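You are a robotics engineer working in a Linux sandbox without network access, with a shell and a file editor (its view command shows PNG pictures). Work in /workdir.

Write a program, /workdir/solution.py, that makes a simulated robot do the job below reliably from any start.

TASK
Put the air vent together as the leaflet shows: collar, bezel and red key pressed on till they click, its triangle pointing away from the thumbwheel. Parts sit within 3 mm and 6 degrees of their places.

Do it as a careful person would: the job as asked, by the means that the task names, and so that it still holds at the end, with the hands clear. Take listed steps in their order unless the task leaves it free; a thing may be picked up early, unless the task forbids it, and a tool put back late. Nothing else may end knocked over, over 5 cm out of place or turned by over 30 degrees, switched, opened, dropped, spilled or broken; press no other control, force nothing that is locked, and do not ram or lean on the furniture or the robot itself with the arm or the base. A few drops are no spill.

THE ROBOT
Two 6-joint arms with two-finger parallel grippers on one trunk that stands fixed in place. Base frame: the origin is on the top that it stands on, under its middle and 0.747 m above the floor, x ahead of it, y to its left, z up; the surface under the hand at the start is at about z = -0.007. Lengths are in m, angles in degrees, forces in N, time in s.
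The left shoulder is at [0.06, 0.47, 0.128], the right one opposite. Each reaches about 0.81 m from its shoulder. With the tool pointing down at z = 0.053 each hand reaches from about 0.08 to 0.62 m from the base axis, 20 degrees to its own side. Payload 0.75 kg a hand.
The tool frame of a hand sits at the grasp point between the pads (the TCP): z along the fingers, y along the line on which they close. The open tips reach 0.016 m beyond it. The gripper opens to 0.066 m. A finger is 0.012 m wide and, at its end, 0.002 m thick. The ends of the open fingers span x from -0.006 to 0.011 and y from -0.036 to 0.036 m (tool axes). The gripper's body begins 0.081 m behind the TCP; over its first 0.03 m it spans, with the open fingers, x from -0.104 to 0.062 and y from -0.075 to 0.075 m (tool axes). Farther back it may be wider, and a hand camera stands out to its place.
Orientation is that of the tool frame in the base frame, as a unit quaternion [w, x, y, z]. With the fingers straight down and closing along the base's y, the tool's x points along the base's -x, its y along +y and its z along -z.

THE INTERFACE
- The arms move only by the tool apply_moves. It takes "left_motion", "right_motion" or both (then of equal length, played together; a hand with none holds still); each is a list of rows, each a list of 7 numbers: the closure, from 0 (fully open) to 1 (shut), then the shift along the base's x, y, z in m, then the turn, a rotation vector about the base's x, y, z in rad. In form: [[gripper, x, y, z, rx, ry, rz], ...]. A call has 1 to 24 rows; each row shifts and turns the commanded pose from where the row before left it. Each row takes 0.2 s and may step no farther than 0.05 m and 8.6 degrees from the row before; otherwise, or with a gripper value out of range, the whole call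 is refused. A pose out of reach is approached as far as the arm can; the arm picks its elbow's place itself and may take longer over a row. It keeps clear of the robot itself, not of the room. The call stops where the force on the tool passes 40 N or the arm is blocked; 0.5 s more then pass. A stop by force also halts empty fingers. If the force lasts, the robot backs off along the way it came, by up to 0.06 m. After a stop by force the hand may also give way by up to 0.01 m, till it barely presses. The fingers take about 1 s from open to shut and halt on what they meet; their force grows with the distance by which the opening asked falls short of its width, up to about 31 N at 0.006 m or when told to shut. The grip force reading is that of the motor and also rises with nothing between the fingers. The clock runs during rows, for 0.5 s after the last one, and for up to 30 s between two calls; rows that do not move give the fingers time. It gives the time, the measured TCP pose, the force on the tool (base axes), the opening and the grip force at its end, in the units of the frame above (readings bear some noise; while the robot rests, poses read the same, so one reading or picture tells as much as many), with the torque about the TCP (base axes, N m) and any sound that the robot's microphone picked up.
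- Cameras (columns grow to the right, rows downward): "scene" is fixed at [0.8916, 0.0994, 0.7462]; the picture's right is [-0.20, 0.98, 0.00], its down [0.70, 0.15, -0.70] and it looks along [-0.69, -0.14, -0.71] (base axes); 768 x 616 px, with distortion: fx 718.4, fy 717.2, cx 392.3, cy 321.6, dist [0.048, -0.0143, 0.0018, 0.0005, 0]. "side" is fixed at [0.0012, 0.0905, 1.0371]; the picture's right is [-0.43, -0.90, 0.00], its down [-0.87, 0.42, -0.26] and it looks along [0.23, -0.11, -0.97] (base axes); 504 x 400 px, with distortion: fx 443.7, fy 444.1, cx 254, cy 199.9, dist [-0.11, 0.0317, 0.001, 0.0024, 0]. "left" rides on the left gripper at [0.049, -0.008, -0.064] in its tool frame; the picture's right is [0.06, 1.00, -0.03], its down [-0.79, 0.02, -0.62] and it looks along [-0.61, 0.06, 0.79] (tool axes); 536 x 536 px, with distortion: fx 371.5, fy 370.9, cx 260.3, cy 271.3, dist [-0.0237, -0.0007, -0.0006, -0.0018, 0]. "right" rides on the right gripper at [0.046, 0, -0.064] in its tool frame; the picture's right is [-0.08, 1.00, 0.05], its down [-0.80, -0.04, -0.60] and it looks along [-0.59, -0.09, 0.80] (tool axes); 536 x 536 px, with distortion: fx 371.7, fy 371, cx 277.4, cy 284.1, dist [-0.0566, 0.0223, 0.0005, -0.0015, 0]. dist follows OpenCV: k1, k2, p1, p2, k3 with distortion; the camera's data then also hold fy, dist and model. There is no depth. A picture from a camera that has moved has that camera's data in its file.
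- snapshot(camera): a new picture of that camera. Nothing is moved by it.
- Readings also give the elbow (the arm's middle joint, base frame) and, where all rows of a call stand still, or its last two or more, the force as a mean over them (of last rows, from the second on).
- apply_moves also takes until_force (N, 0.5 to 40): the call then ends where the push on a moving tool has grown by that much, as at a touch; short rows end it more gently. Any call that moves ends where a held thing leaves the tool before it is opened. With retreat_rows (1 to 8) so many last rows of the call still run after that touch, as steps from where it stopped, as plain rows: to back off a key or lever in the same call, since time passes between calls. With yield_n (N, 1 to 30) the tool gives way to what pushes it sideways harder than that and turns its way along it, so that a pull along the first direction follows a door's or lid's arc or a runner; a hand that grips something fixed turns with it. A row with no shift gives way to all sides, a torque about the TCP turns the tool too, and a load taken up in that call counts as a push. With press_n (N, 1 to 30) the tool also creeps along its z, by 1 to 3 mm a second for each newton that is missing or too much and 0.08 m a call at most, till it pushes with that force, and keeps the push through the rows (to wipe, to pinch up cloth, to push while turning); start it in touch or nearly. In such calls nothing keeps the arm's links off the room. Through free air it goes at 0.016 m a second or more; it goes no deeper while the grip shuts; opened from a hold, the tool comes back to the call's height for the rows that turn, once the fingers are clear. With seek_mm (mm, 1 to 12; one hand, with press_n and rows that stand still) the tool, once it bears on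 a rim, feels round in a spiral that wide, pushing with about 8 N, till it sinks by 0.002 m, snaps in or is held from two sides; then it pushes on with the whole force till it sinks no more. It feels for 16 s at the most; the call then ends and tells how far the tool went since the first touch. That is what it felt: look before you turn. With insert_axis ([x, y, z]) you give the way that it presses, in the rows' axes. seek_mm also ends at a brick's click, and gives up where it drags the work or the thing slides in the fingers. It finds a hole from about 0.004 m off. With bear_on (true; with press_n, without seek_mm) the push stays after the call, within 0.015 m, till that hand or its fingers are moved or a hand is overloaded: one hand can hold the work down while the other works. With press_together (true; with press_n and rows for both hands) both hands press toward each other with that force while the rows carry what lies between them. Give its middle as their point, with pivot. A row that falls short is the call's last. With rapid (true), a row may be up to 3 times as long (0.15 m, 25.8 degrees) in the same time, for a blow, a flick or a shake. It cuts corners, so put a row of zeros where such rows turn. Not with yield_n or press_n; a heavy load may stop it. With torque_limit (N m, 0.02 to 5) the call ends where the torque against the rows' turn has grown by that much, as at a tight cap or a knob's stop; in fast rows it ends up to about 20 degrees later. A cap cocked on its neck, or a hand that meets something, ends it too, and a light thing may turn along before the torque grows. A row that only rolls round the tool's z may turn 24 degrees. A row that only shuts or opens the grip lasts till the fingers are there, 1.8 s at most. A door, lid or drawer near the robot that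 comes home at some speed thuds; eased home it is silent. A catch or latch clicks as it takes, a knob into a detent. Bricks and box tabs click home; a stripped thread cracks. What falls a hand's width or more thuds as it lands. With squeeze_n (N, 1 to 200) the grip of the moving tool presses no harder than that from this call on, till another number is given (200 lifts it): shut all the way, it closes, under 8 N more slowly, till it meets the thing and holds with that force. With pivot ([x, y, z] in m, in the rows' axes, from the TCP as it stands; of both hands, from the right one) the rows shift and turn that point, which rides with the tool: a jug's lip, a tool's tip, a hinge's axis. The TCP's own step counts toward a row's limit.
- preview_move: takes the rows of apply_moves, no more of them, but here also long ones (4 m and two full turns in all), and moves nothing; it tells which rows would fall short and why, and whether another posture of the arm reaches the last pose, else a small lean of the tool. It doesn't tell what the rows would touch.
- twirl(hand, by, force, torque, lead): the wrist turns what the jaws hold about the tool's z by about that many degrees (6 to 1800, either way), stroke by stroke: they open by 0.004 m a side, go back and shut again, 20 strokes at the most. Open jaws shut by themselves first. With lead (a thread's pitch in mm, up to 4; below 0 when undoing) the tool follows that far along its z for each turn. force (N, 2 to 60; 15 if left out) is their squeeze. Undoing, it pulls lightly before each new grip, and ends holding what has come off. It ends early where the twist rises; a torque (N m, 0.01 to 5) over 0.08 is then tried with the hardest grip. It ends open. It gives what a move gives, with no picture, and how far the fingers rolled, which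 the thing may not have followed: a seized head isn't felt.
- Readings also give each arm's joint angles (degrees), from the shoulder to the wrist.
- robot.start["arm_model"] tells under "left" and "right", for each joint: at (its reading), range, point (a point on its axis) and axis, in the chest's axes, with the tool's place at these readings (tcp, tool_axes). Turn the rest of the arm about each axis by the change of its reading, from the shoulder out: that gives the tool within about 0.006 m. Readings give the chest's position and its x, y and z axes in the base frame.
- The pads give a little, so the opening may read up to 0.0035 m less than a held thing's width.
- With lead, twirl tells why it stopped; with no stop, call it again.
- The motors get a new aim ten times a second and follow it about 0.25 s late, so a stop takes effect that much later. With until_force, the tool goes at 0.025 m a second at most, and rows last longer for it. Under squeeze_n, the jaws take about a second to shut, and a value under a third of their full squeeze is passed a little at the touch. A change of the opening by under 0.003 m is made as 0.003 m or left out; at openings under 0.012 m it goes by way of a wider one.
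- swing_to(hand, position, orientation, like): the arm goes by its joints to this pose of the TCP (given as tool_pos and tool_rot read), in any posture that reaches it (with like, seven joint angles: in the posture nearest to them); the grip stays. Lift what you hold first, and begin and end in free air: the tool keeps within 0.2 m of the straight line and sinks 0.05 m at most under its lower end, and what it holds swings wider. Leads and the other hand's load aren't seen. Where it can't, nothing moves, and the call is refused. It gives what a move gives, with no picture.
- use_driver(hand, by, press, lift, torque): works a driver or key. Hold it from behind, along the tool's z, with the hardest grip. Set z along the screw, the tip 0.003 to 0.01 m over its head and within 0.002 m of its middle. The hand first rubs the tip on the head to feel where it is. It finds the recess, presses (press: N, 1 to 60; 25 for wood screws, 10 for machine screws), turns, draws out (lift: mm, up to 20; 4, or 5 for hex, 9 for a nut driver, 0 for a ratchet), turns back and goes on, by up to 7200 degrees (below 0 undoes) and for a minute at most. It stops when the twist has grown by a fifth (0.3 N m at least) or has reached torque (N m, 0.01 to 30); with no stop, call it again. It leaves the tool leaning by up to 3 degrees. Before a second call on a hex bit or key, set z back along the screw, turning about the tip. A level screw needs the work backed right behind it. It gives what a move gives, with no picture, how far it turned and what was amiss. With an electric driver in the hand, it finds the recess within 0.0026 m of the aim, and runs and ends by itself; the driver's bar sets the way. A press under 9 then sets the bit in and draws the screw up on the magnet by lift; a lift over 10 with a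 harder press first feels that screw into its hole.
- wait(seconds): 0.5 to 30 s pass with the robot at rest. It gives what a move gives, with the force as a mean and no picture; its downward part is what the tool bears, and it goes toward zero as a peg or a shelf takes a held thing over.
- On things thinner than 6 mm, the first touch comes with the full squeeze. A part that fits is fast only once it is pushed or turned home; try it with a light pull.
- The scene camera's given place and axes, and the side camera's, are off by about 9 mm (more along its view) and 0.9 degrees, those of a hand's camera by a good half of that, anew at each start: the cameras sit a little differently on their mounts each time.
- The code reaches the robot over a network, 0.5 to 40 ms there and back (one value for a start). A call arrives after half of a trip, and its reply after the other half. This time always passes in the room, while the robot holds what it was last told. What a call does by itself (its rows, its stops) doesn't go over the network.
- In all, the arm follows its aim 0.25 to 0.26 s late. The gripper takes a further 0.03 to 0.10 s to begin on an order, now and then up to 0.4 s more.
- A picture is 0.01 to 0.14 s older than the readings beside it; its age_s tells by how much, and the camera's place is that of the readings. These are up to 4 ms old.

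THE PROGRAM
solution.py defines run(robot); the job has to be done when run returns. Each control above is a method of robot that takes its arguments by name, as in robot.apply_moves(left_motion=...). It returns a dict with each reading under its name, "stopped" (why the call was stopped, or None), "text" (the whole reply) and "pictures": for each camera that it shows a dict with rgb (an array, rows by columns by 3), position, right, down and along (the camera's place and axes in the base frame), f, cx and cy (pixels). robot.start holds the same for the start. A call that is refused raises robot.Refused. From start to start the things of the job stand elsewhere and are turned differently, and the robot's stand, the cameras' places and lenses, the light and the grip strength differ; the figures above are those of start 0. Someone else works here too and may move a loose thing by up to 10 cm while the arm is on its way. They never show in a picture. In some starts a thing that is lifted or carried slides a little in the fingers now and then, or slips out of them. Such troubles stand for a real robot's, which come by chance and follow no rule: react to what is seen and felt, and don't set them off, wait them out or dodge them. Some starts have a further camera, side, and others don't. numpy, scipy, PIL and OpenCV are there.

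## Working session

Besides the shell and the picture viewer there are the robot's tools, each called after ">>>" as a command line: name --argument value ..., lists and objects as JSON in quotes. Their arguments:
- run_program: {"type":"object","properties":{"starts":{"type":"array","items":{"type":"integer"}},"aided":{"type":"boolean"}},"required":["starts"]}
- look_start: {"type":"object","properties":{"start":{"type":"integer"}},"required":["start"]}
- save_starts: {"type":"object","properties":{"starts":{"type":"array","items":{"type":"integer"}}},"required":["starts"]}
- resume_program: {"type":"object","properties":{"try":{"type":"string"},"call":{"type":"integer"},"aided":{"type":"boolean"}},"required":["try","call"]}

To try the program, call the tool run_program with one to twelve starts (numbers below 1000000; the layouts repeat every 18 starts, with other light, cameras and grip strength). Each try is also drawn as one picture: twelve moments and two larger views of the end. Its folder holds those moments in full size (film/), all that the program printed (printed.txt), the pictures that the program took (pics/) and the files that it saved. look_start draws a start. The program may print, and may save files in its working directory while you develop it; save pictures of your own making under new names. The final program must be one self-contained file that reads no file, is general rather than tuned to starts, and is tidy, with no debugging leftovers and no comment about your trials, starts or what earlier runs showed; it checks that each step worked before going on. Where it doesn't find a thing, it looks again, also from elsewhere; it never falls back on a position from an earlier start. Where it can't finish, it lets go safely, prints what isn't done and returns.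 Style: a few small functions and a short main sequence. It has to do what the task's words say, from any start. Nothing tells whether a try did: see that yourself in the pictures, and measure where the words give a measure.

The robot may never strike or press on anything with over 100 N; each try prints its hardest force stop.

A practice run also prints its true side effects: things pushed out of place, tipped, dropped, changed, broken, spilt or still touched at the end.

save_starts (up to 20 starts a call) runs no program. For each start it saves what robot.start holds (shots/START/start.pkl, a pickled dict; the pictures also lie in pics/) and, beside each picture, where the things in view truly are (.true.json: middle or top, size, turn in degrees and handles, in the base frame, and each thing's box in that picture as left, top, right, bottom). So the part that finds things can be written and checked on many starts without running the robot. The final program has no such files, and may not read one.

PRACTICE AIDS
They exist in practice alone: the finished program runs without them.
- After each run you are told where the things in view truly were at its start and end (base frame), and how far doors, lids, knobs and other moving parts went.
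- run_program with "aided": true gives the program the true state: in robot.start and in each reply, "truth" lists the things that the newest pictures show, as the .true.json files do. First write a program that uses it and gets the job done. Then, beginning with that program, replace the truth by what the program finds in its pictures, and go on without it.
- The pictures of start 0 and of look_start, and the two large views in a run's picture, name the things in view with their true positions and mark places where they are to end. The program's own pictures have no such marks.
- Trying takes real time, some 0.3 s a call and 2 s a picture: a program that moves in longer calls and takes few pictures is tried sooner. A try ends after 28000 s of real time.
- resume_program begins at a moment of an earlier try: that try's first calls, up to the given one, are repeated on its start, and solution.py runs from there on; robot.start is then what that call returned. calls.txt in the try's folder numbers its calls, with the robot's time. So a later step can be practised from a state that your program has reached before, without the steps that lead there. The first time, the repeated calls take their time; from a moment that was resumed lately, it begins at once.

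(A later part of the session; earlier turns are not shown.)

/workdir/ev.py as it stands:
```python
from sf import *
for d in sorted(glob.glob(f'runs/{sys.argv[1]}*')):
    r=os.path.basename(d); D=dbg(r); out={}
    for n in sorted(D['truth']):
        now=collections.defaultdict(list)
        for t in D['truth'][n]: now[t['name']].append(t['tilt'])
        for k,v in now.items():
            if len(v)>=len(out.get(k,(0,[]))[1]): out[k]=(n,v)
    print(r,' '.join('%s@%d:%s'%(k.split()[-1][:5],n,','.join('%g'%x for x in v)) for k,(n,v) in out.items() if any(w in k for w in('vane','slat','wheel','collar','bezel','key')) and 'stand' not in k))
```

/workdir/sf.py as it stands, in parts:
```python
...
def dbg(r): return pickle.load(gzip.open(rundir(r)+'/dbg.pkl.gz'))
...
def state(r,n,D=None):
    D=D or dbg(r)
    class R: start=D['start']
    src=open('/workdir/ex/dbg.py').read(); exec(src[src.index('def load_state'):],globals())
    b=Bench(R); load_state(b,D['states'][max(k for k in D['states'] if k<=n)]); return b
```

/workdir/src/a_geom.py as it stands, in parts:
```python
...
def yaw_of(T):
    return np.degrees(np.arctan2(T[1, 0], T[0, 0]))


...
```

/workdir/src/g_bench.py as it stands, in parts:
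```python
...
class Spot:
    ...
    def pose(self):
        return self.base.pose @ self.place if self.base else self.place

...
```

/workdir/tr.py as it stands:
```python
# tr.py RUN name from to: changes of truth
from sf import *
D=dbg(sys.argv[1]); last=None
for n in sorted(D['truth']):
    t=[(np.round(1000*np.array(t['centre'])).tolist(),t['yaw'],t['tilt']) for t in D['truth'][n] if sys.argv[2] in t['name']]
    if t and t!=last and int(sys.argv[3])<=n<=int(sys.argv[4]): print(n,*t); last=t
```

```bash
cd /workdir && python3 sf.py 022_start325 | awk '$2>=300 && $2<=440' ; python3 tr.py 022_start325 collar 0 500 | cut -c1-150 | head -30; python3 - <<'E'
from sf import *
D=dbg('022_start325')
for n in sorted(D['states']):
    if n<500:
        b=state('022_start325',n,D); c=[t for t in b.things if t.kind=='collar'][0]; print(n,c.pose[:3,3],yaw_of(c.pose),b.scale,b.table)
E
```

```text
73 304 [302]  0.54 275 [ 1.24  0.22  1.65 -0.8  -0.34 -0.06]
74 304 [303]  0.82 642 [ 1.08 -0.25  0.95 -0.11  0.37  0.01]
75 304 [304]  0.70 798 [ 0.3  -0.45 -0.96 -0.13  0.01 -0.09]
76 304 [302, 303, 304] vane 0.62 226 [ 1.12  0.69 -0.21 -0.12 -0.42 -0.44]
77 307 [307] collar 0.40 179 [ 0.37 -4.   -0.38 -0.16  0.04  1.27]
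78 336 [336] collar 0.45 250 [ -4.71  24.82 -12.05   0.87  -0.69   0.03]
79 365 [365] collar 0.45 226 [ -4.04  22.19 -11.15   0.78  -0.49   0.16]
80 384 [383]  0.86 402 [ 0.07  0.87  1.59 -0.1   0.34 -0.1 ]
81 384 [384]  0.73 646 [ 0.02  0.04  0.22  0.09  0.03 -0.  ]
82 384 [382, 383, 384] collar 0.38 978 [ 0.04 -4.07  7.06 -2.62  1.32 -0.67]
83 413 [412]  0.76 345 [ 0.02  0.76  2.13 -0.05  0.02 -0.09]
84 413 [413]  0.78 524 [-0.14 -0.24 -0.38 -0.03 -0.32 -0.01]
85 413 [411, 412, 413] collar 0.53 1042 [ 0.67 -3.47  5.68  0.55  0.2   0.55]
86 421 [420]  0.83 425 [ 0.07  0.82  2.03  0.02 -0.21 -0.1 ]
87 421 [421]  0.73 668 [ 0.01 -0.28 -0.5   0.06 -0.36 -0.02]
88 421 [419, 420, 421] collar 0.53 982 [ 0.43 -1.35  0.51  0.11  0.07 -0.06]
1 ([194.0, 245.0, 9.0], -73.0, 0)
375 ([193.0, 244.0, 9.0], -72.0, 0)
376 ([193.0, 244.0, 15.0], -73.0, 1)
377 ([193.0, 244.0, 20.0], -73.0, 1)
378 ([193.0, 244.0, 24.0], -73.0, 1)
379 ([193.0, 244.0, 29.0], -73.0, 1)
380 ([169.0, -30.0, 91.0], -77.0, 7)
385 ([170.0, -28.0, 83.0], -76.0, 7)
386 ([168.0, -26.0, 77.0], -76.0, 7)
387 ([169.0, -27.0, 74.0], -76.0, 7)
388 ([168.0, -27.0, 69.0], -76.0, 7)
389 ([168.0, -27.0, 66.0], -76.0, 7)
390 ([168.0, -26.0, 62.0], -76.0, 7)
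391 ([161.0, -26.0, 60.0], -74.0, 7)
393 ([160.0, -25.0, 61.0], -74.0, 8)
394 ([159.0, -22.0, 61.0], -74.0, 8)
396 ([159.0, -25.0, 64.0], -75.0, 7)
397 ([158.0, -24.0, 63.0], -74.0, 8)
398 ([158.0, -23.0, 62.0], -74.0, 8)
399 ([158.0, -23.0, 61.0], -74.0, 7)
400 ([159.0, -24.0, 61.0], -74.0, 7)
401 ([158.0, -24.0, 59.0], -74.0, 5)
404 ([157.0, -24.0, 57.0], -75.0, 1)
407 ([159.0, -26.0, 57.0], -76.0, 0)
408 ([159.0, -26.0, 56.0], -76.0, 0)
410 ([160.0, -25.0, 56.0], -76.0, 0)
413 ([161.0, -25.0, 56.0], -76.0, 0)
414 ([161.0, -24.0, 58.0], -76.0, 1)
415 ([161.0, -24.0, 62.0], -76.0, 1)
416 ([161.0, -24.0, 69.0], -76.0, 1)
51 [191.4  246.32 -10.84] -71.82705215383656 1.0218190228355128 -10.514746635367338
117 [191.4  246.32 -10.84] -71.82705215383656 1.0218190228355128 -10.514746635367338
160 [191.4  246.32 -10.84] -71.82705215383656 1.0218190228355128 -10.514746635367338
210 [191.4  246.32 -10.84] -71.82705215383656 1.0218190228355128 -10.514746635367338
260 [191.4  246.32 -10.84] -71.82705215383656 1.0218190228355128 -10.514746635367338
304 [191.4  246.32 -10.84] -71.82705215383656 1.0218190228355128 -10.514746635367338
307 [191.4  246.32 -10.84] -71.82705215383656 1.0218190228355128 -10.514746635367338
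334 [189.99 245.65 -10.51] -71.92544953640156 1.0218190228355128 -10.514746635367338
336 [189.99 245.65 -10.51] -71.92544953640156 1.0218190228355128 -10.514746635367338
363 [190.35 245.68 -10.42] -71.9466868643265 1.0218190228355128 -10.514746635367338
```

```bash
cd /workdir && C=3 Z=1 python3 sf.py 022_start325 77 78 79 82
```

```text
(no output)
```

View /workdir/v/f.png

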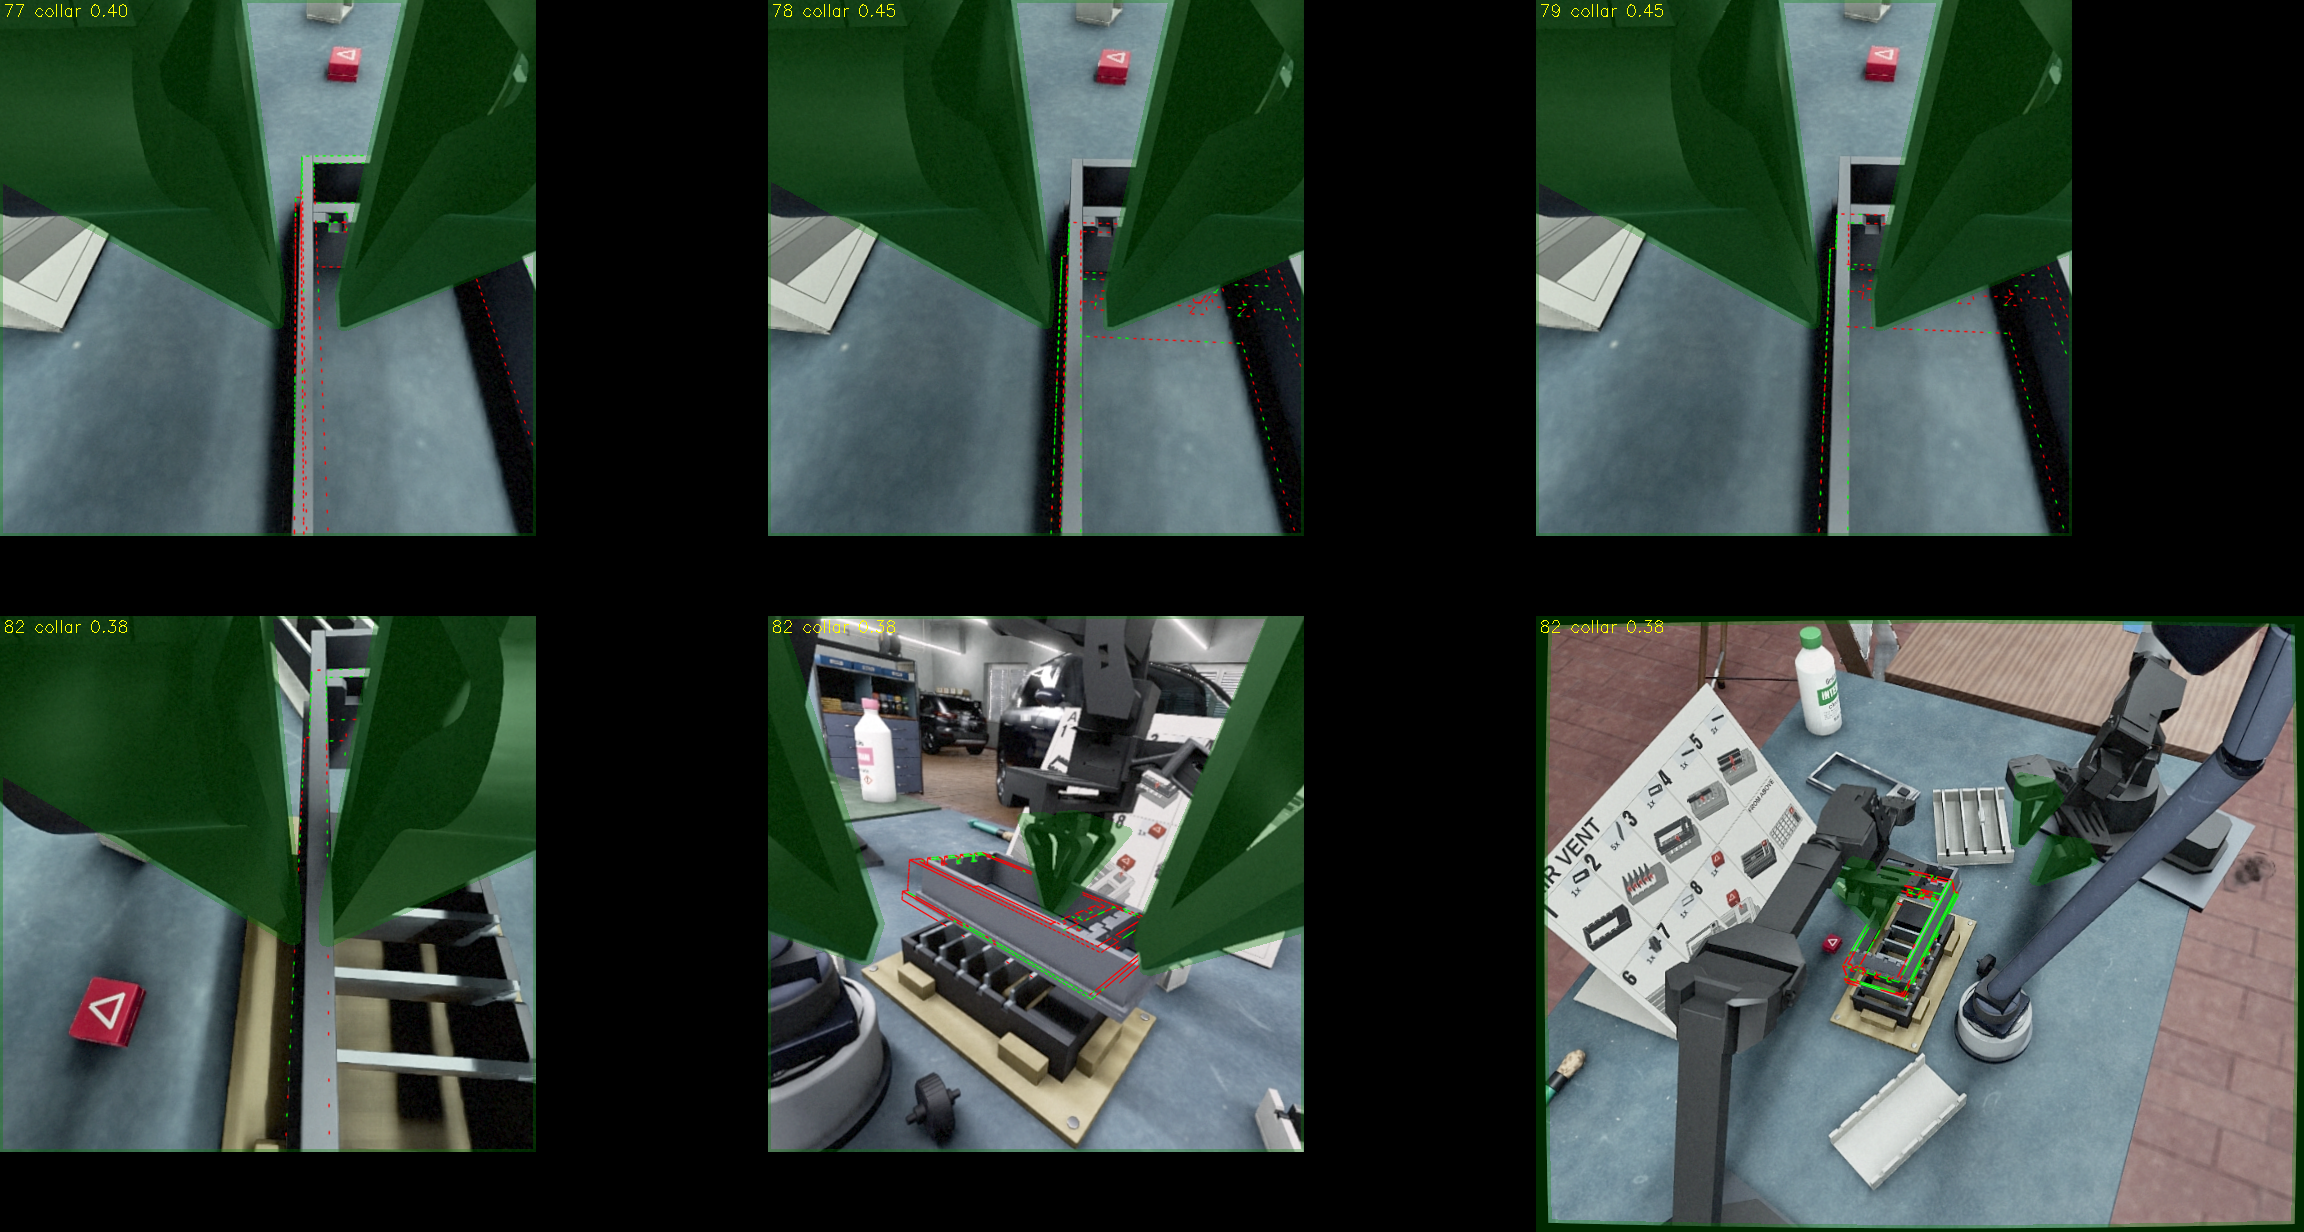

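```bash
cd /workdir && python3 - <<'E'
from sf import *
r='022_start329'; D=dbg(r)
for m in D['moves']:
    if m[0] in (56,86): print(m[0],len(m[2]['right_motion']),m[3]['text'][:900])
b=state(r,55,D)
print(b.scale,b.table,[np.degrees(a.offsets) for a in b.arms])
for t in b.things: print(t.kind,t.pose[:3,3],yaw_of(t.pose))
print(np.degrees(b.arms[1].chain.ranges), b.arms[1].chain.points[1])
E
```

```text
56 13 time_s: 138.2
left_tool_pos: [0.2611, 0.3738, 0.2837]
left_tool_rot: [-0.123, 0.225, 0.966, 0.023]
left_force: [7.7, -4.5, 4.4]
left_wrist_torque: [-0.2, -0.25, 0.01]
left_gripper_width: 0.066
left_grip_force: 0.1
left_joint angles: [25.2, -15.7, 0.0, 97.2, 0.5, 112.9, -1.0]
left_elbow: [0.0379, 0.48, 0.4331]
right_tool_pos: [0.1371, -0.3393, 0.0862]
right_tool_rot: [-0.313, 0.128, 0.94, 0.036]
right_force: [1.3, -0.7, 4.4]
right_wrist_torque: [-0.19, 0.27, 0.15]
right_gripper_width: 0.0141
right_grip_force: 0.2
right_joint angles: [27.6, -14.4, 0.0, 143.0, 23.9, 81.2, 33.1]
right_elbow: [0.0451, -0.4779, 0.4331]
right hand out of reach, approached as far as the arm can: row 12 (row 12: the arm would meet the robot's body; short by 0.024 m and 1.0 degrees)
right joints allow a turn about the tool's z of: [140.0, -200.0]
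chest position: [-0.0001, -0.0001, 0.1279]
chest axes: [[1.0, 0.0, 0
86 13 time_s: 177.1
left_tool_pos: [0.2599, 0.3708, 0.2834]
left_tool_rot: [-0.124, 0.232, 0.964, 0.024]
left_force: [8.6, -4.6, 4.4]
left_wrist_torque: [-0.18, -0.26, 0.01]
left_gripper_width: 0.066
left_grip_force: 0.0
left_joint angles: [26.0, -15.6, 0.0, 97.3, 0.4, 112.9, -1.0]
left_elbow: [0.039, 0.4799, 0.4331]
right_tool_pos: [0.1393, -0.3402, 0.0866]
right_tool_rot: [-0.312, 0.127, 0.941, 0.039]
right_force: [1.8, -0.2, 5.1]
right_wrist_torque: [-0.13, 0.22, 0.16]
right_gripper_width: 0.0147
right_grip_force: 0.0
right_joint angles: [27.0, -14.2, 0.0, 142.7, 23.8, 81.4, 32.4]
right_elbow: [0.0461, -0.477, 0.4332]
right hand out of reach, approached as far as the arm can: row 11 (row 11: the arm would meet the robot's body; short by 0.005 m and 0.0 degrees)
right joints allow a turn about the tool's z of: [140.0, -200.0]
chest position: [-0.0001, -0.0001, 0.1279]
chest axes: [[1.0, 0.0,
0.9903574105665747 -9.25895666769081 [array([-0.26, -0.14,  0.54, -0.54,  0.11,  0.76]), array([ 0.53,  0.09, -0.26, -0.07, -1.19, -0.11])]
housing [252.71 -38.    -1.34] -93.46820469514999
leaflet [481.47 -89.44  -6.37] -89.5907785225399
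vane stand [ 144.58 -272.78   -8.38] -14.92656853333248
vane [ 128.3  -333.94   16.33] -14.92656853333248
vane [ 136.47 -303.32   16.2 ] -14.92656853333248
vane [ 144.63 -272.69   16.08] -14.92656853333248
vane [ 152.79 -242.07   15.95] -14.92656853333248
vane [ 160.96 -211.45   15.83] -14.92656853333248
slat stand [149.21 224.25  -8.52] 91.91598389896006
tabbed slat [164.07 224.78  15.93] 91.91598389896005
slat [104.68 222.79  15.96] 91.91598389896005
slat [134.37 223.79  15.94] 91.91598389896005
slat [193.76 225.77  15.91] 91.91598389896005
collar [400.93 222.99  -9.11] -88.60959410692388
bezel [ 373.97 -307.89   -8.9 ] -81.05970334715235
key [151.41  63.6  -10.07] -90.32072542541201
thumbwheel [138.78 -73.66   6.4 ] -88.67167030278203
[[-175.  175.]
 [-104.   70.]
 [   2.  178.]
 [-175.  175.]
 [-105.  126.]
 [-175.  175.]] [  59.9 -470.1  127.9]
```

View /workdir/runs/022_start329/film.png

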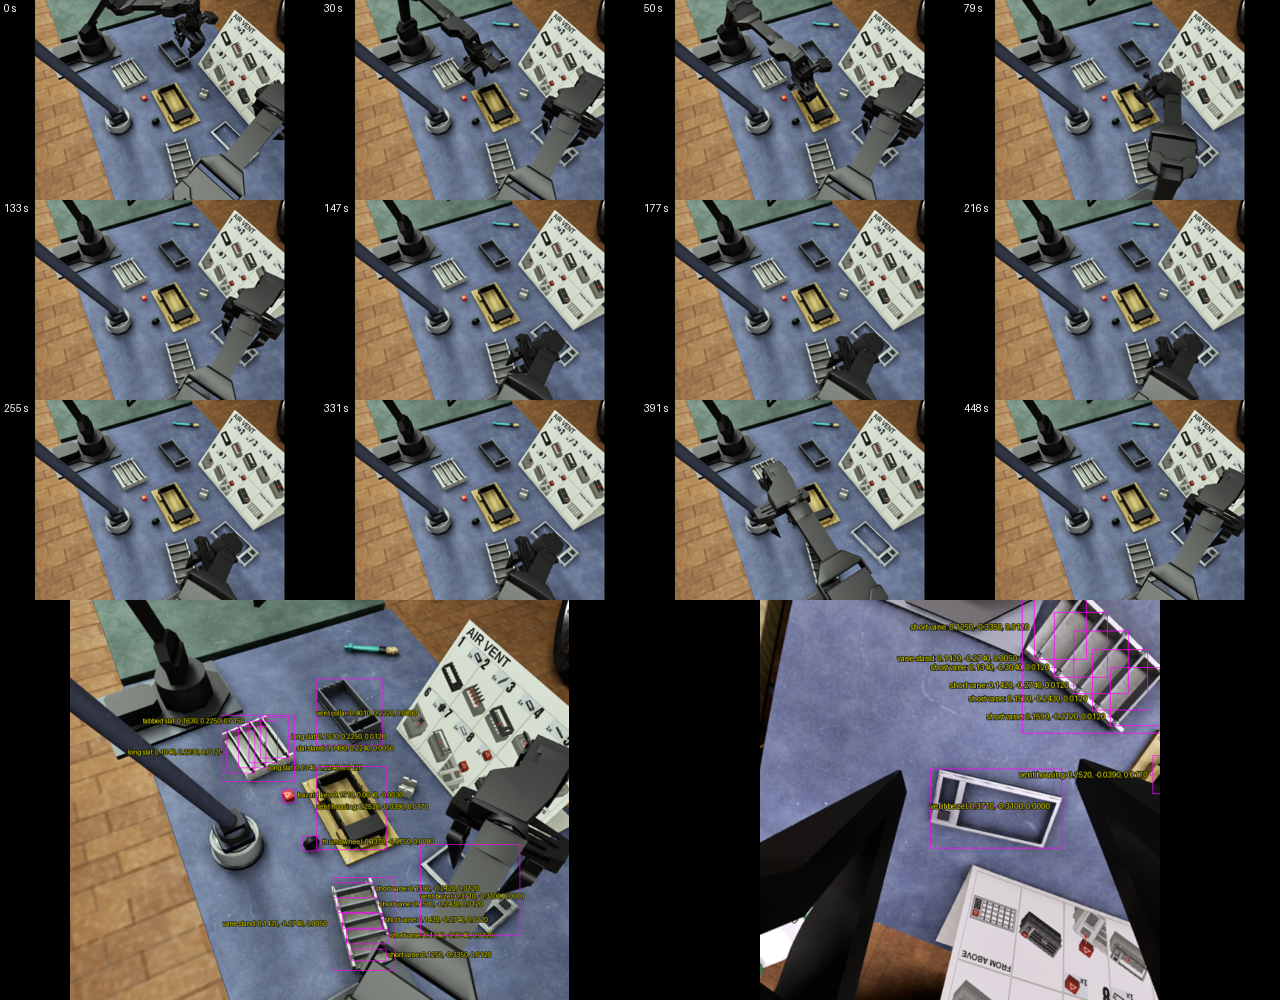

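```bash
cd /workdir && python3 ev.py 022; python3 tr.py 022_start330 tabbed 469 1400 | cut -c1-100 | awk 'NR>20' | head -90
```

```text
022_start325 vane@1303:7,7,7,7,7 slat@1303:0,0,0 slat@1303:0 thumb@1303:0 colla@1303:31 bezel@1303:0 key@1303:0
022_start327 vane@1275:0,0,0,0,0 slat@1275:0,0,0 slat@1275:0 thumb@1275:0 colla@1275:0 bezel@1275:0 key@1275:0
022_start328 vane@777:0,0,0,0,0 slat@790:0,0,0 slat@790:0 thumb@790:0 colla@790:0 bezel@790:0 key@790:0
022_start329 vane@298:0,0,0,0,0 slat@298:0,0,0 slat@298:0 thumb@298:0 colla@298:0 bezel@298:0 key@298:0
022_start330 vane@1355:0,0,0,0,0 slat@1355:0,0,0 slat@1355:180 thumb@1355:0 colla@1355:0 bezel@1355:0 key@1355:0
022_start331 vane@989:0,0,0,0,0 slat@1004:0,0,0 slat@1004:0 thumb@1004:0 colla@1004:0 bezel@1004:0 key@1004:0
509 ([292.0, -51.0, 78.0], -93.0, 0)
510 ([293.0, -54.0, 99.0], -92.0, 8)
514 ([293.0, -54.0, 93.0], -93.0, 8)
515 ([293.0, -55.0, 92.0], -93.0, 8)
516 ([292.0, -54.0, 91.0], -93.0, 8)
517 ([291.0, -54.0, 86.0], -93.0, 8)
518 ([291.0, -54.0, 80.0], -93.0, 8)
519 ([291.0, -55.0, 74.0], -93.0, 8)
520 ([290.0, -49.0, 75.0], -93.0, 8)
521 ([291.0, -49.0, 75.0], -92.0, 8)
522 ([291.0, -49.0, 74.0], -93.0, 8)
523 ([291.0, -50.0, 70.0], -93.0, 4)
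524 ([291.0, -51.0, 65.0], -93.0, 1)
527 ([292.0, -51.0, 64.0], -93.0, 0)
530 ([292.0, -52.0, 61.0], -92.0, 0)
531 ([292.0, -53.0, 61.0], -92.0, 0)
573 ([291.0, -53.0, 61.0], -92.0, 0)
576 ([291.0, -52.0, 61.0], -92.0, 0)
577 ([291.0, -53.0, 61.0], -92.0, 0)
581 ([291.0, -54.0, 61.0], -92.0, 0)
582 ([292.0, -54.0, 61.0], -92.0, 0)
614 ([292.0, -52.0, 61.0], -92.0, 107)
624 ([291.0, -52.0, 61.0], -92.0, 110)
625 ([292.0, -51.0, 61.0], -92.0, 135)
631 ([292.0, -51.0, 61.0], -93.0, 135)
632 ([292.0, -51.0, 61.0], -92.0, 135)
633 ([292.0, -51.0, 61.0], -93.0, 135)
635 ([292.0, -52.0, 61.0], -93.0, 135)
654 ([292.0, -52.0, 61.0], -93.0, 132)
655 ([292.0, -51.0, 61.0], -93.0, 115)
656 ([292.0, -51.0, 61.0], -93.0, 113)
657 ([292.0, -51.0, 61.0], -93.0, 98)
658 ([291.0, -51.0, 61.0], -92.0, 98)
675 ([292.0, -51.0, 61.0], -92.0, 97)
677 ([291.0, -51.0, 61.0], -92.0, 98)
692 ([291.0, -51.0, 61.0], -93.0, 98)
694 ([291.0, -51.0, 61.0], -93.0, 97)
695 ([291.0, -51.0, 61.0], -93.0, 98)
696 ([291.0, -51.0, 61.0], -92.0, 98)
728 ([292.0, -49.0, 63.0], -92.0, 98)
729 ([292.0, -49.0, 64.0], -92.0, 98)
730 ([292.0, -50.0, 62.0], -92.0, 98)
731 ([292.0, -51.0, 61.0], -92.0, 99)
736 ([291.0, -51.0, 61.0], -92.0, 99)
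739 ([292.0, -52.0, 61.0], -93.0, 99)
765 ([292.0, -51.0, 61.0], -93.0, 98)
766 ([292.0, -51.0, 61.0], -93.0, 97)
767 ([292.0, -51.0, 61.0], -93.0, 98)
768 ([291.0, -51.0, 61.0], -92.0, 98)
769 ([291.0, -51.0, 61.0], -92.0, 99)
786 ([292.0, -51.0, 61.0], -92.0, 98)
787 ([292.0, -51.0, 61.0], -92.0, 97)
789 ([291.0, -51.0, 61.0], -92.0, 98)
808 ([291.0, -51.0, 61.0], -93.0, 98)
809 ([291.0, -51.0, 61.0], -92.0, 98)
843 ([291.0, -52.0, 61.0], -92.0, 98)
844 ([292.0, -51.0, 61.0], -92.0, 98)
847 ([292.0, -52.0, 61.0], -92.0, 99)
869 ([292.0, -52.0, 61.0], -92.0, 98)
870 ([292.0, -51.0, 61.0], -92.0, 98)
873 ([292.0, -51.0, 61.0], -92.0, 99)
887 ([292.0, -51.0, 61.0], -92.0, 98)
888 ([292.0, -51.0, 61.0], -92.0, 97)
890 ([292.0, -51.0, 61.0], -92.0, 98)
906 ([292.0, -51.0, 61.0], -92.0, 97)
908 ([291.0, -51.0, 61.0], -92.0, 98)
943 ([292.0, -51.0, 61.0], -92.0, 98)
944 ([292.0, -50.0, 62.0], -92.0, 98)
945 ([292.0, -51.0, 61.0], -92.0, 98)
947 ([293.0, -51.0, 61.0], -92.0, 98)
950 ([293.0, -51.0, 61.0], -93.0, 98)
956 ([292.0, -51.0, 61.0], -93.0, 99)
968 ([293.0, -51.0, 61.0], -93.0, 98)
970 ([293.0, -51.0, 61.0], -93.0, 99)
971 ([292.0, -51.0, 61.0], -92.0, 99)
972 ([293.0, -52.0, 62.0], -92.0, 100)
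973 ([292.0, -52.0, 61.0], -92.0, 100)
974 ([292.0, -52.0, 61.0], -93.0, 100)
975 ([292.0, -51.0, 61.0], -93.0, 100)
994 ([291.0, -51.0, 61.0], -93.0, 100)
997 ([291.0, -51.0, 62.0], -93.0, 99)
999 ([290.0, -51.0, 62.0], -93.0, 99)
1001 ([290.0, -50.0, 62.0], -93.0, 99)
1002 ([290.0, -50.0, 62.0], -93.0, 98)
1003 ([291.0, -52.0, 61.0], -92.0, 100)
1006 ([290.0, -52.0, 62.0], -92.0, 99)
1008 ([290.0, -52.0, 62.0], -93.0, 99)
1009 ([291.0, -52.0, 61.0], -92.0, 100)
1011 ([292.0, -51.0, 61.0], -92.0, 100)
1017 ([292.0, -51.0, 61.0], -93.0, 100)
```

```bash
cd /workdir && python3 hl.py 022_start330 610 650 slat | cut -c1-230
```

```text
610 r 271.9 -65.6  27.1 |  -1.0   0.8   1.0   0.4   0.6   0.1 | F -2 -1 -7 w2.2  
611 r 271.8 -65.7  31.2 |  -1.1   0.8   0.3   0.5   0.7  -0.2 | F -1 1 -8 w2.2  
612 r 271.4 -65.8  36.1 |  -1.5   0.7   0.4   0.2   0.5  -0.0 | F -1 -1 -8 w3.0  
613 r  83.6 -13.3 157.3 | rows 24 | F 9 -5 -2 w2.2  
614 r  11.7  10.1 109.6 | rows 7 | F 10 -6 -2 w2.2  
615 l -119.3 -126.3 214.4 | rows 17 | F -8 -2 -2 w65.9  
616 true ([306.0, -8.0, 15.0], -3, 0) ([-14.0, -5.0, 65.0], 0, 107) ([-13.0, -24.0, 62.0], -1, 0) ([-7.0, 13.0, 91.0], -1, 20)
618 fit slat -11.6   9.9  92.7  -0.7 -21.0   0.3 0.76 moved   4.2  -0.2 -12.9  -1.0 -13.0   0.2 #141 
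619 r  11.0  10.5 106.2 |  -0.7   0.8  -2.0   0.1  -0.2   0.0 | F -12 8 1 w2.2  
620 r  11.9   8.8 105.2 |   0.2  -0.4  -1.5   0.4  -0.3  -0.1 | F -12 7 -0 w2.2  
621 r  12.3   9.6 104.9 |   0.6   0.8  -0.9   0.1   0.0  -0.2 | F -12 7 -0 w2.2  
622 r  11.7   9.1  98.6 |  -0.5  -0.3  -0.9  -0.2   0.2  -0.2 | F -0 0 4 w2.2  
623 r  11.8   9.2  93.5 |  -0.1   0.1  -0.6  -0.0   0.1  -0.0 | F -1 0 5 w2.2  
624 r  11.8   9.0  88.8 |   0.1   0.1  -0.1  -0.1   0.2  -0.1 | F -1 1 5 w2.2  
625 r   6.0   6.8  88.5 |  -1.2  -2.0  -0.2  -0.3   0.2  -0.2 | F 13 -7 -2 w2.2  
626 r   6.0   6.8  88.5 |  -1.2  -2.0   0.0  -0.3   0.2  -0.2 | F 3 -2 -1 w2.2  
627 r   6.0   6.8  88.6 |  -1.3  -2.0   0.0  -0.4   0.3  -0.2 | F 3 -0 -2 w2.2  
628 r   7.1   8.0  84.1 |  -0.2   0.5  -0.9  -0.2  -0.0  -0.0 | F -8 8 -1 w2.2  
629 r   8.5   6.4  80.2 |  -0.2  -1.7  -1.3  -0.7   0.3  -0.3 | F -9 8 -3 w2.2  
630 r   8.8   7.5  77.0 |  -1.3  -1.3  -1.1  -0.6   0.1  -0.1 | F -9 7 -2 w2.2  
631 r   8.8   7.9  77.1 |  -1.2  -0.9   0.2  -0.3   0.4   0.1 | F -9 9 -2 w2.2  
632 r   8.8   7.8  77.1 |  -1.2  -1.0   0.1  -0.3   0.4   0.1 | F 3 -3 -3 w2.2  
633 r   9.6   8.2  75.0 |  -0.1  -0.1   1.2   0.3   0.4   0.1 | F -1 -0 4 w2.2  
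634 r  10.1   8.4  72.1 |  -0.4  -0.4   1.6   0.1   0.1   0.1 | F 4 -3 2 w2.2  
635 r  11.5   8.3  71.3 |  -0.6  -0.5   0.6   0.3   0.0   0.4 | F -10 6 2 w2.2  
636 r  11.5   8.4  71.3 | rows 1 | F 2 -1 2 w2.2  
637 true ([306.0, -8.0, 15.0], -3, 0) ([-14.0, -5.0, 65.0], -1, 135) ([-13.0, -24.0, 62.0], -1, 0) ([-13.0, 12.0, 62.0], -1, 1)
639 fit slat -15.7   8.4  63.4   0.3  -0.2   0.2 0.79 moved   0.7   0.1  -0.6   0.0  -0.2  -0.1 #144 misfit 0.8
640 r  11.4   8.4  71.3 | rows 2 | F 0 0 -1 w10.4  
641 r  12.1   8.4  72.7 |   0.7   0.1  -3.6  -0.1  -0.4   0.1 | F -2 2 -7 w10.4  
642 r  11.9   9.1  78.3 |   0.5   0.7  -3.0   0.1  -0.2  -0.1 | F -1 1 -8 w10.4  
643 r  11.5   9.1  85.2 |   0.1   0.7  -1.1   0.3   0.0   0.0 | F -2 1 -7 w10.4  
644 true ([306.0, -8.0, 15.0], -3, 0) ([-14.0, -5.0, 65.0], -1, 135) ([-13.0, -24.0, 62.0], -1, 0) ([-13.0, 12.0, 62.0], -1, 0)
646 fit slat -16.1   8.4  63.4  -1.7   0.1  -0.2 0.81 moved   0.7  -0.4   0.5  -1.7   0.1  -0.2 #148 misfit 0.7
650 l -440.5 -61.0 270.6 | rows 17 | F 4 7 4 w65.9  
```

```bash
cd /workdir && python3 hl.py 022_start330 650 700 slat | cut -c1-200; CROP=1 Z=3 C=3 python3 sf.py 022_start330 $(python3 sf.py 022_start330 | awk '$2==685{print $1}')
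```

```text
650 l -440.5 -61.0 270.6 | rows 17 | F 4 7 4 w65.9  
651 r -43.7  -8.3  94.8 | rows 6 | F -1 1 4 w23.3  
652 r -43.2  -8.9  89.3 |   0.8  -0.4  -0.1  -0.0  -0.0  -0.0 | F -1 0 5 w23.3  
653 r -44.1  -8.3  83.3 |   0.3   0.4  -0.9   0.1  -0.1  -0.1 | F -1 0 5 w23.3  
654 r -44.8  -7.6  77.9 |   0.0   1.3  -0.9   0.2  -0.2  -0.3 | F -1 0 5 w23.3  
655 r -45.5  -8.0  73.4 |  -0.7   0.0   1.3   0.1   0.3  -0.0 | F 0 0 9 w22.9  
656 r -46.4  -7.7  72.1 |  -1.7   0.7   5.6   0.3   0.7  -0.3 | F 2 -0 14 w22.9  
657 r -47.5 -12.2  68.4 | rows 2 | F -1 -0 8 w4.4  
658 r -47.1  -9.9  68.9 | rows 2 | F 1 0 0 w12.2  
659 r -45.7 -10.3  69.7 |   1.4  -0.3  -4.0  -0.2  -0.6   0.1 | F -5 4 -5 w12.2  
660 r -45.7 -10.7  74.5 |   1.4  -0.7  -4.0  -0.3  -0.4  -0.0 | F -1 0 -7 w12.2  
661 r -45.8  -9.4  81.0 |   1.3   0.5  -2.2  -0.0  -0.5  -0.0 | F -2 2 -8 w12.2  
662 r -46.5  -9.9  87.1 |   0.6   0.0  -0.9   0.1   0.0   0.0 | F -1 1 -7 w12.2  
663 l -125.2 -142.2 170.8 | rows 17 | F 5 1 5 w65.9  
664 true ([306.0, -8.0, 15.0], -3, 0) ([-15.0, -6.0, 65.0], 0, 98) ([-14.0, -24.0, 62.0], 0, 0) ([-14.0, 15.0, 65.0], 2, 2)
667 l -440.1 -61.8 269.8 | rows 17 | F 1 1 -7 w65.9  
668 r -44.4  -9.8  94.7 | rows 5 | F -1 1 6 w24.1  
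669 r -44.5  -9.5  88.5 |  -0.0   0.0  -0.9   0.1  -0.0  -0.1 | F -2 -0 4 w24.1  
670 r -44.5  -9.8  83.0 |   0.2  -0.6  -1.1   0.2  -0.0  -0.0 | F -1 -1 6 w24.1  
671 r -43.9 -10.3  76.5 |   0.9  -1.4  -2.3  -0.1  -0.6   0.1 | F 7 -4 1 w24.1  
672 r -45.2  -9.4  76.8 |  -0.4  -0.5  -2.0  -0.1  -0.2   0.0 | F -8 3 -4 w24.1  
673 r -45.2 -10.1  73.5 |  -0.1  -0.8   2.1   0.2   0.1   0.3 | F -1 -1 5 w24.1  
674 r -45.1  -8.7  69.4 |  -0.2   0.3   3.2   0.0   0.3  -0.0 | F -0 1 9 w24.1  
675 r -45.9  -7.8  68.6 |  -1.1   1.1   7.8   0.2   1.0  -0.3 | F 2 -0 16 w24.4  
676 r -48.9 -14.4  68.3 | rows 2 | F 4 -5 12 w5.6  
677 r -48.3 -11.7  69.0 | rows 2 | F 2 -2 -0 w12.2  
678 r -47.4 -12.2  70.6 |   1.0  -0.5  -3.3  -0.1  -0.3   0.2 | F -6 4 -5 w12.6  
679 r -47.2 -12.9  75.5 |   1.1  -1.2  -3.1  -0.1  -0.3   0.3 | F -2 2 -7 w12.6  
680 r -47.8 -11.4  81.0 |   0.5   0.3  -2.5   0.1  -0.2  -0.1 | F -2 0 -7 w12.6  
681 r -47.8 -11.2  86.6 |   0.5   0.5  -1.7   0.1  -0.2  -0.1 | F -2 1 -8 w12.6  
682 l -124.7 -141.7 172.6 | rows 17 | F 1 1 5 w65.9  
686 l -440.5 -61.8 269.2 | rows 17 | F 0 1 -7 w65.9  
687 r -45.7  -9.9  92.0 | rows 5 | F -1 1 5 w23.3  
688 r -45.5  -9.2  85.3 |  -0.1   0.3  -2.3   0.0  -0.3  -0.1 | F 1 0 4 w23.3  
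689 r -45.6  -9.7  81.8 |  -0.6  -0.5  -1.4   0.2   0.0   0.1 | F -6 3 2 w23.3  
690 r -43.7  -8.5  78.9 |   1.1   0.4   0.1  -0.0  -0.1  -0.0 | F -1 -0 4 w23.3  
691 r -43.1  -8.2  74.3 |   0.8   0.4  -0.1   0.0   0.1  -0.2 | F -1 1 6 w23.3  
692 r -43.4  -9.2  69.2 |   0.8  -0.5  -0.7  -0.2  -0.3   0.3 | F 10 -6 2 w23.3  
693 r -45.5  -8.3  68.9 |  -1.0   0.5   3.6  -0.2   0.2   0.0 | F 3 -0 10 w23.7  
694 r -47.1  -7.6  68.6 |  -2.3   1.3   7.8   0.3   1.1  -0.4 | F 2 -0 16 w24.1  
695 r -49.9 -13.2  68.3 | rows 2 | F 7 -5 12 w5.9  
696 r -49.4 -11.2  69.2 | rows 2 | F 2 -1 0 w11.8  
697 r -49.1 -11.2  71.3 |   0.3  -0.1  -2.7  -0.2  -0.5  -0.0 | F -1 1 -5 w11.8  
698 r -48.8 -10.9  74.2 |   0.6   0.3  -4.6   0.1  -0.4   0.1 | F -3 1 -8 w11.8  
699 r -49.2 -10.3  81.5 |   0.2   0.9  -2.0   0.0  -0.4  -0.1 | F -1 1 -7 w11.8  
700 r -49.4 -10.5  88.7 |  -0.1   0.7   0.4   0.3   0.2  -0.0 | F -7 3 -5 w11.8  
```

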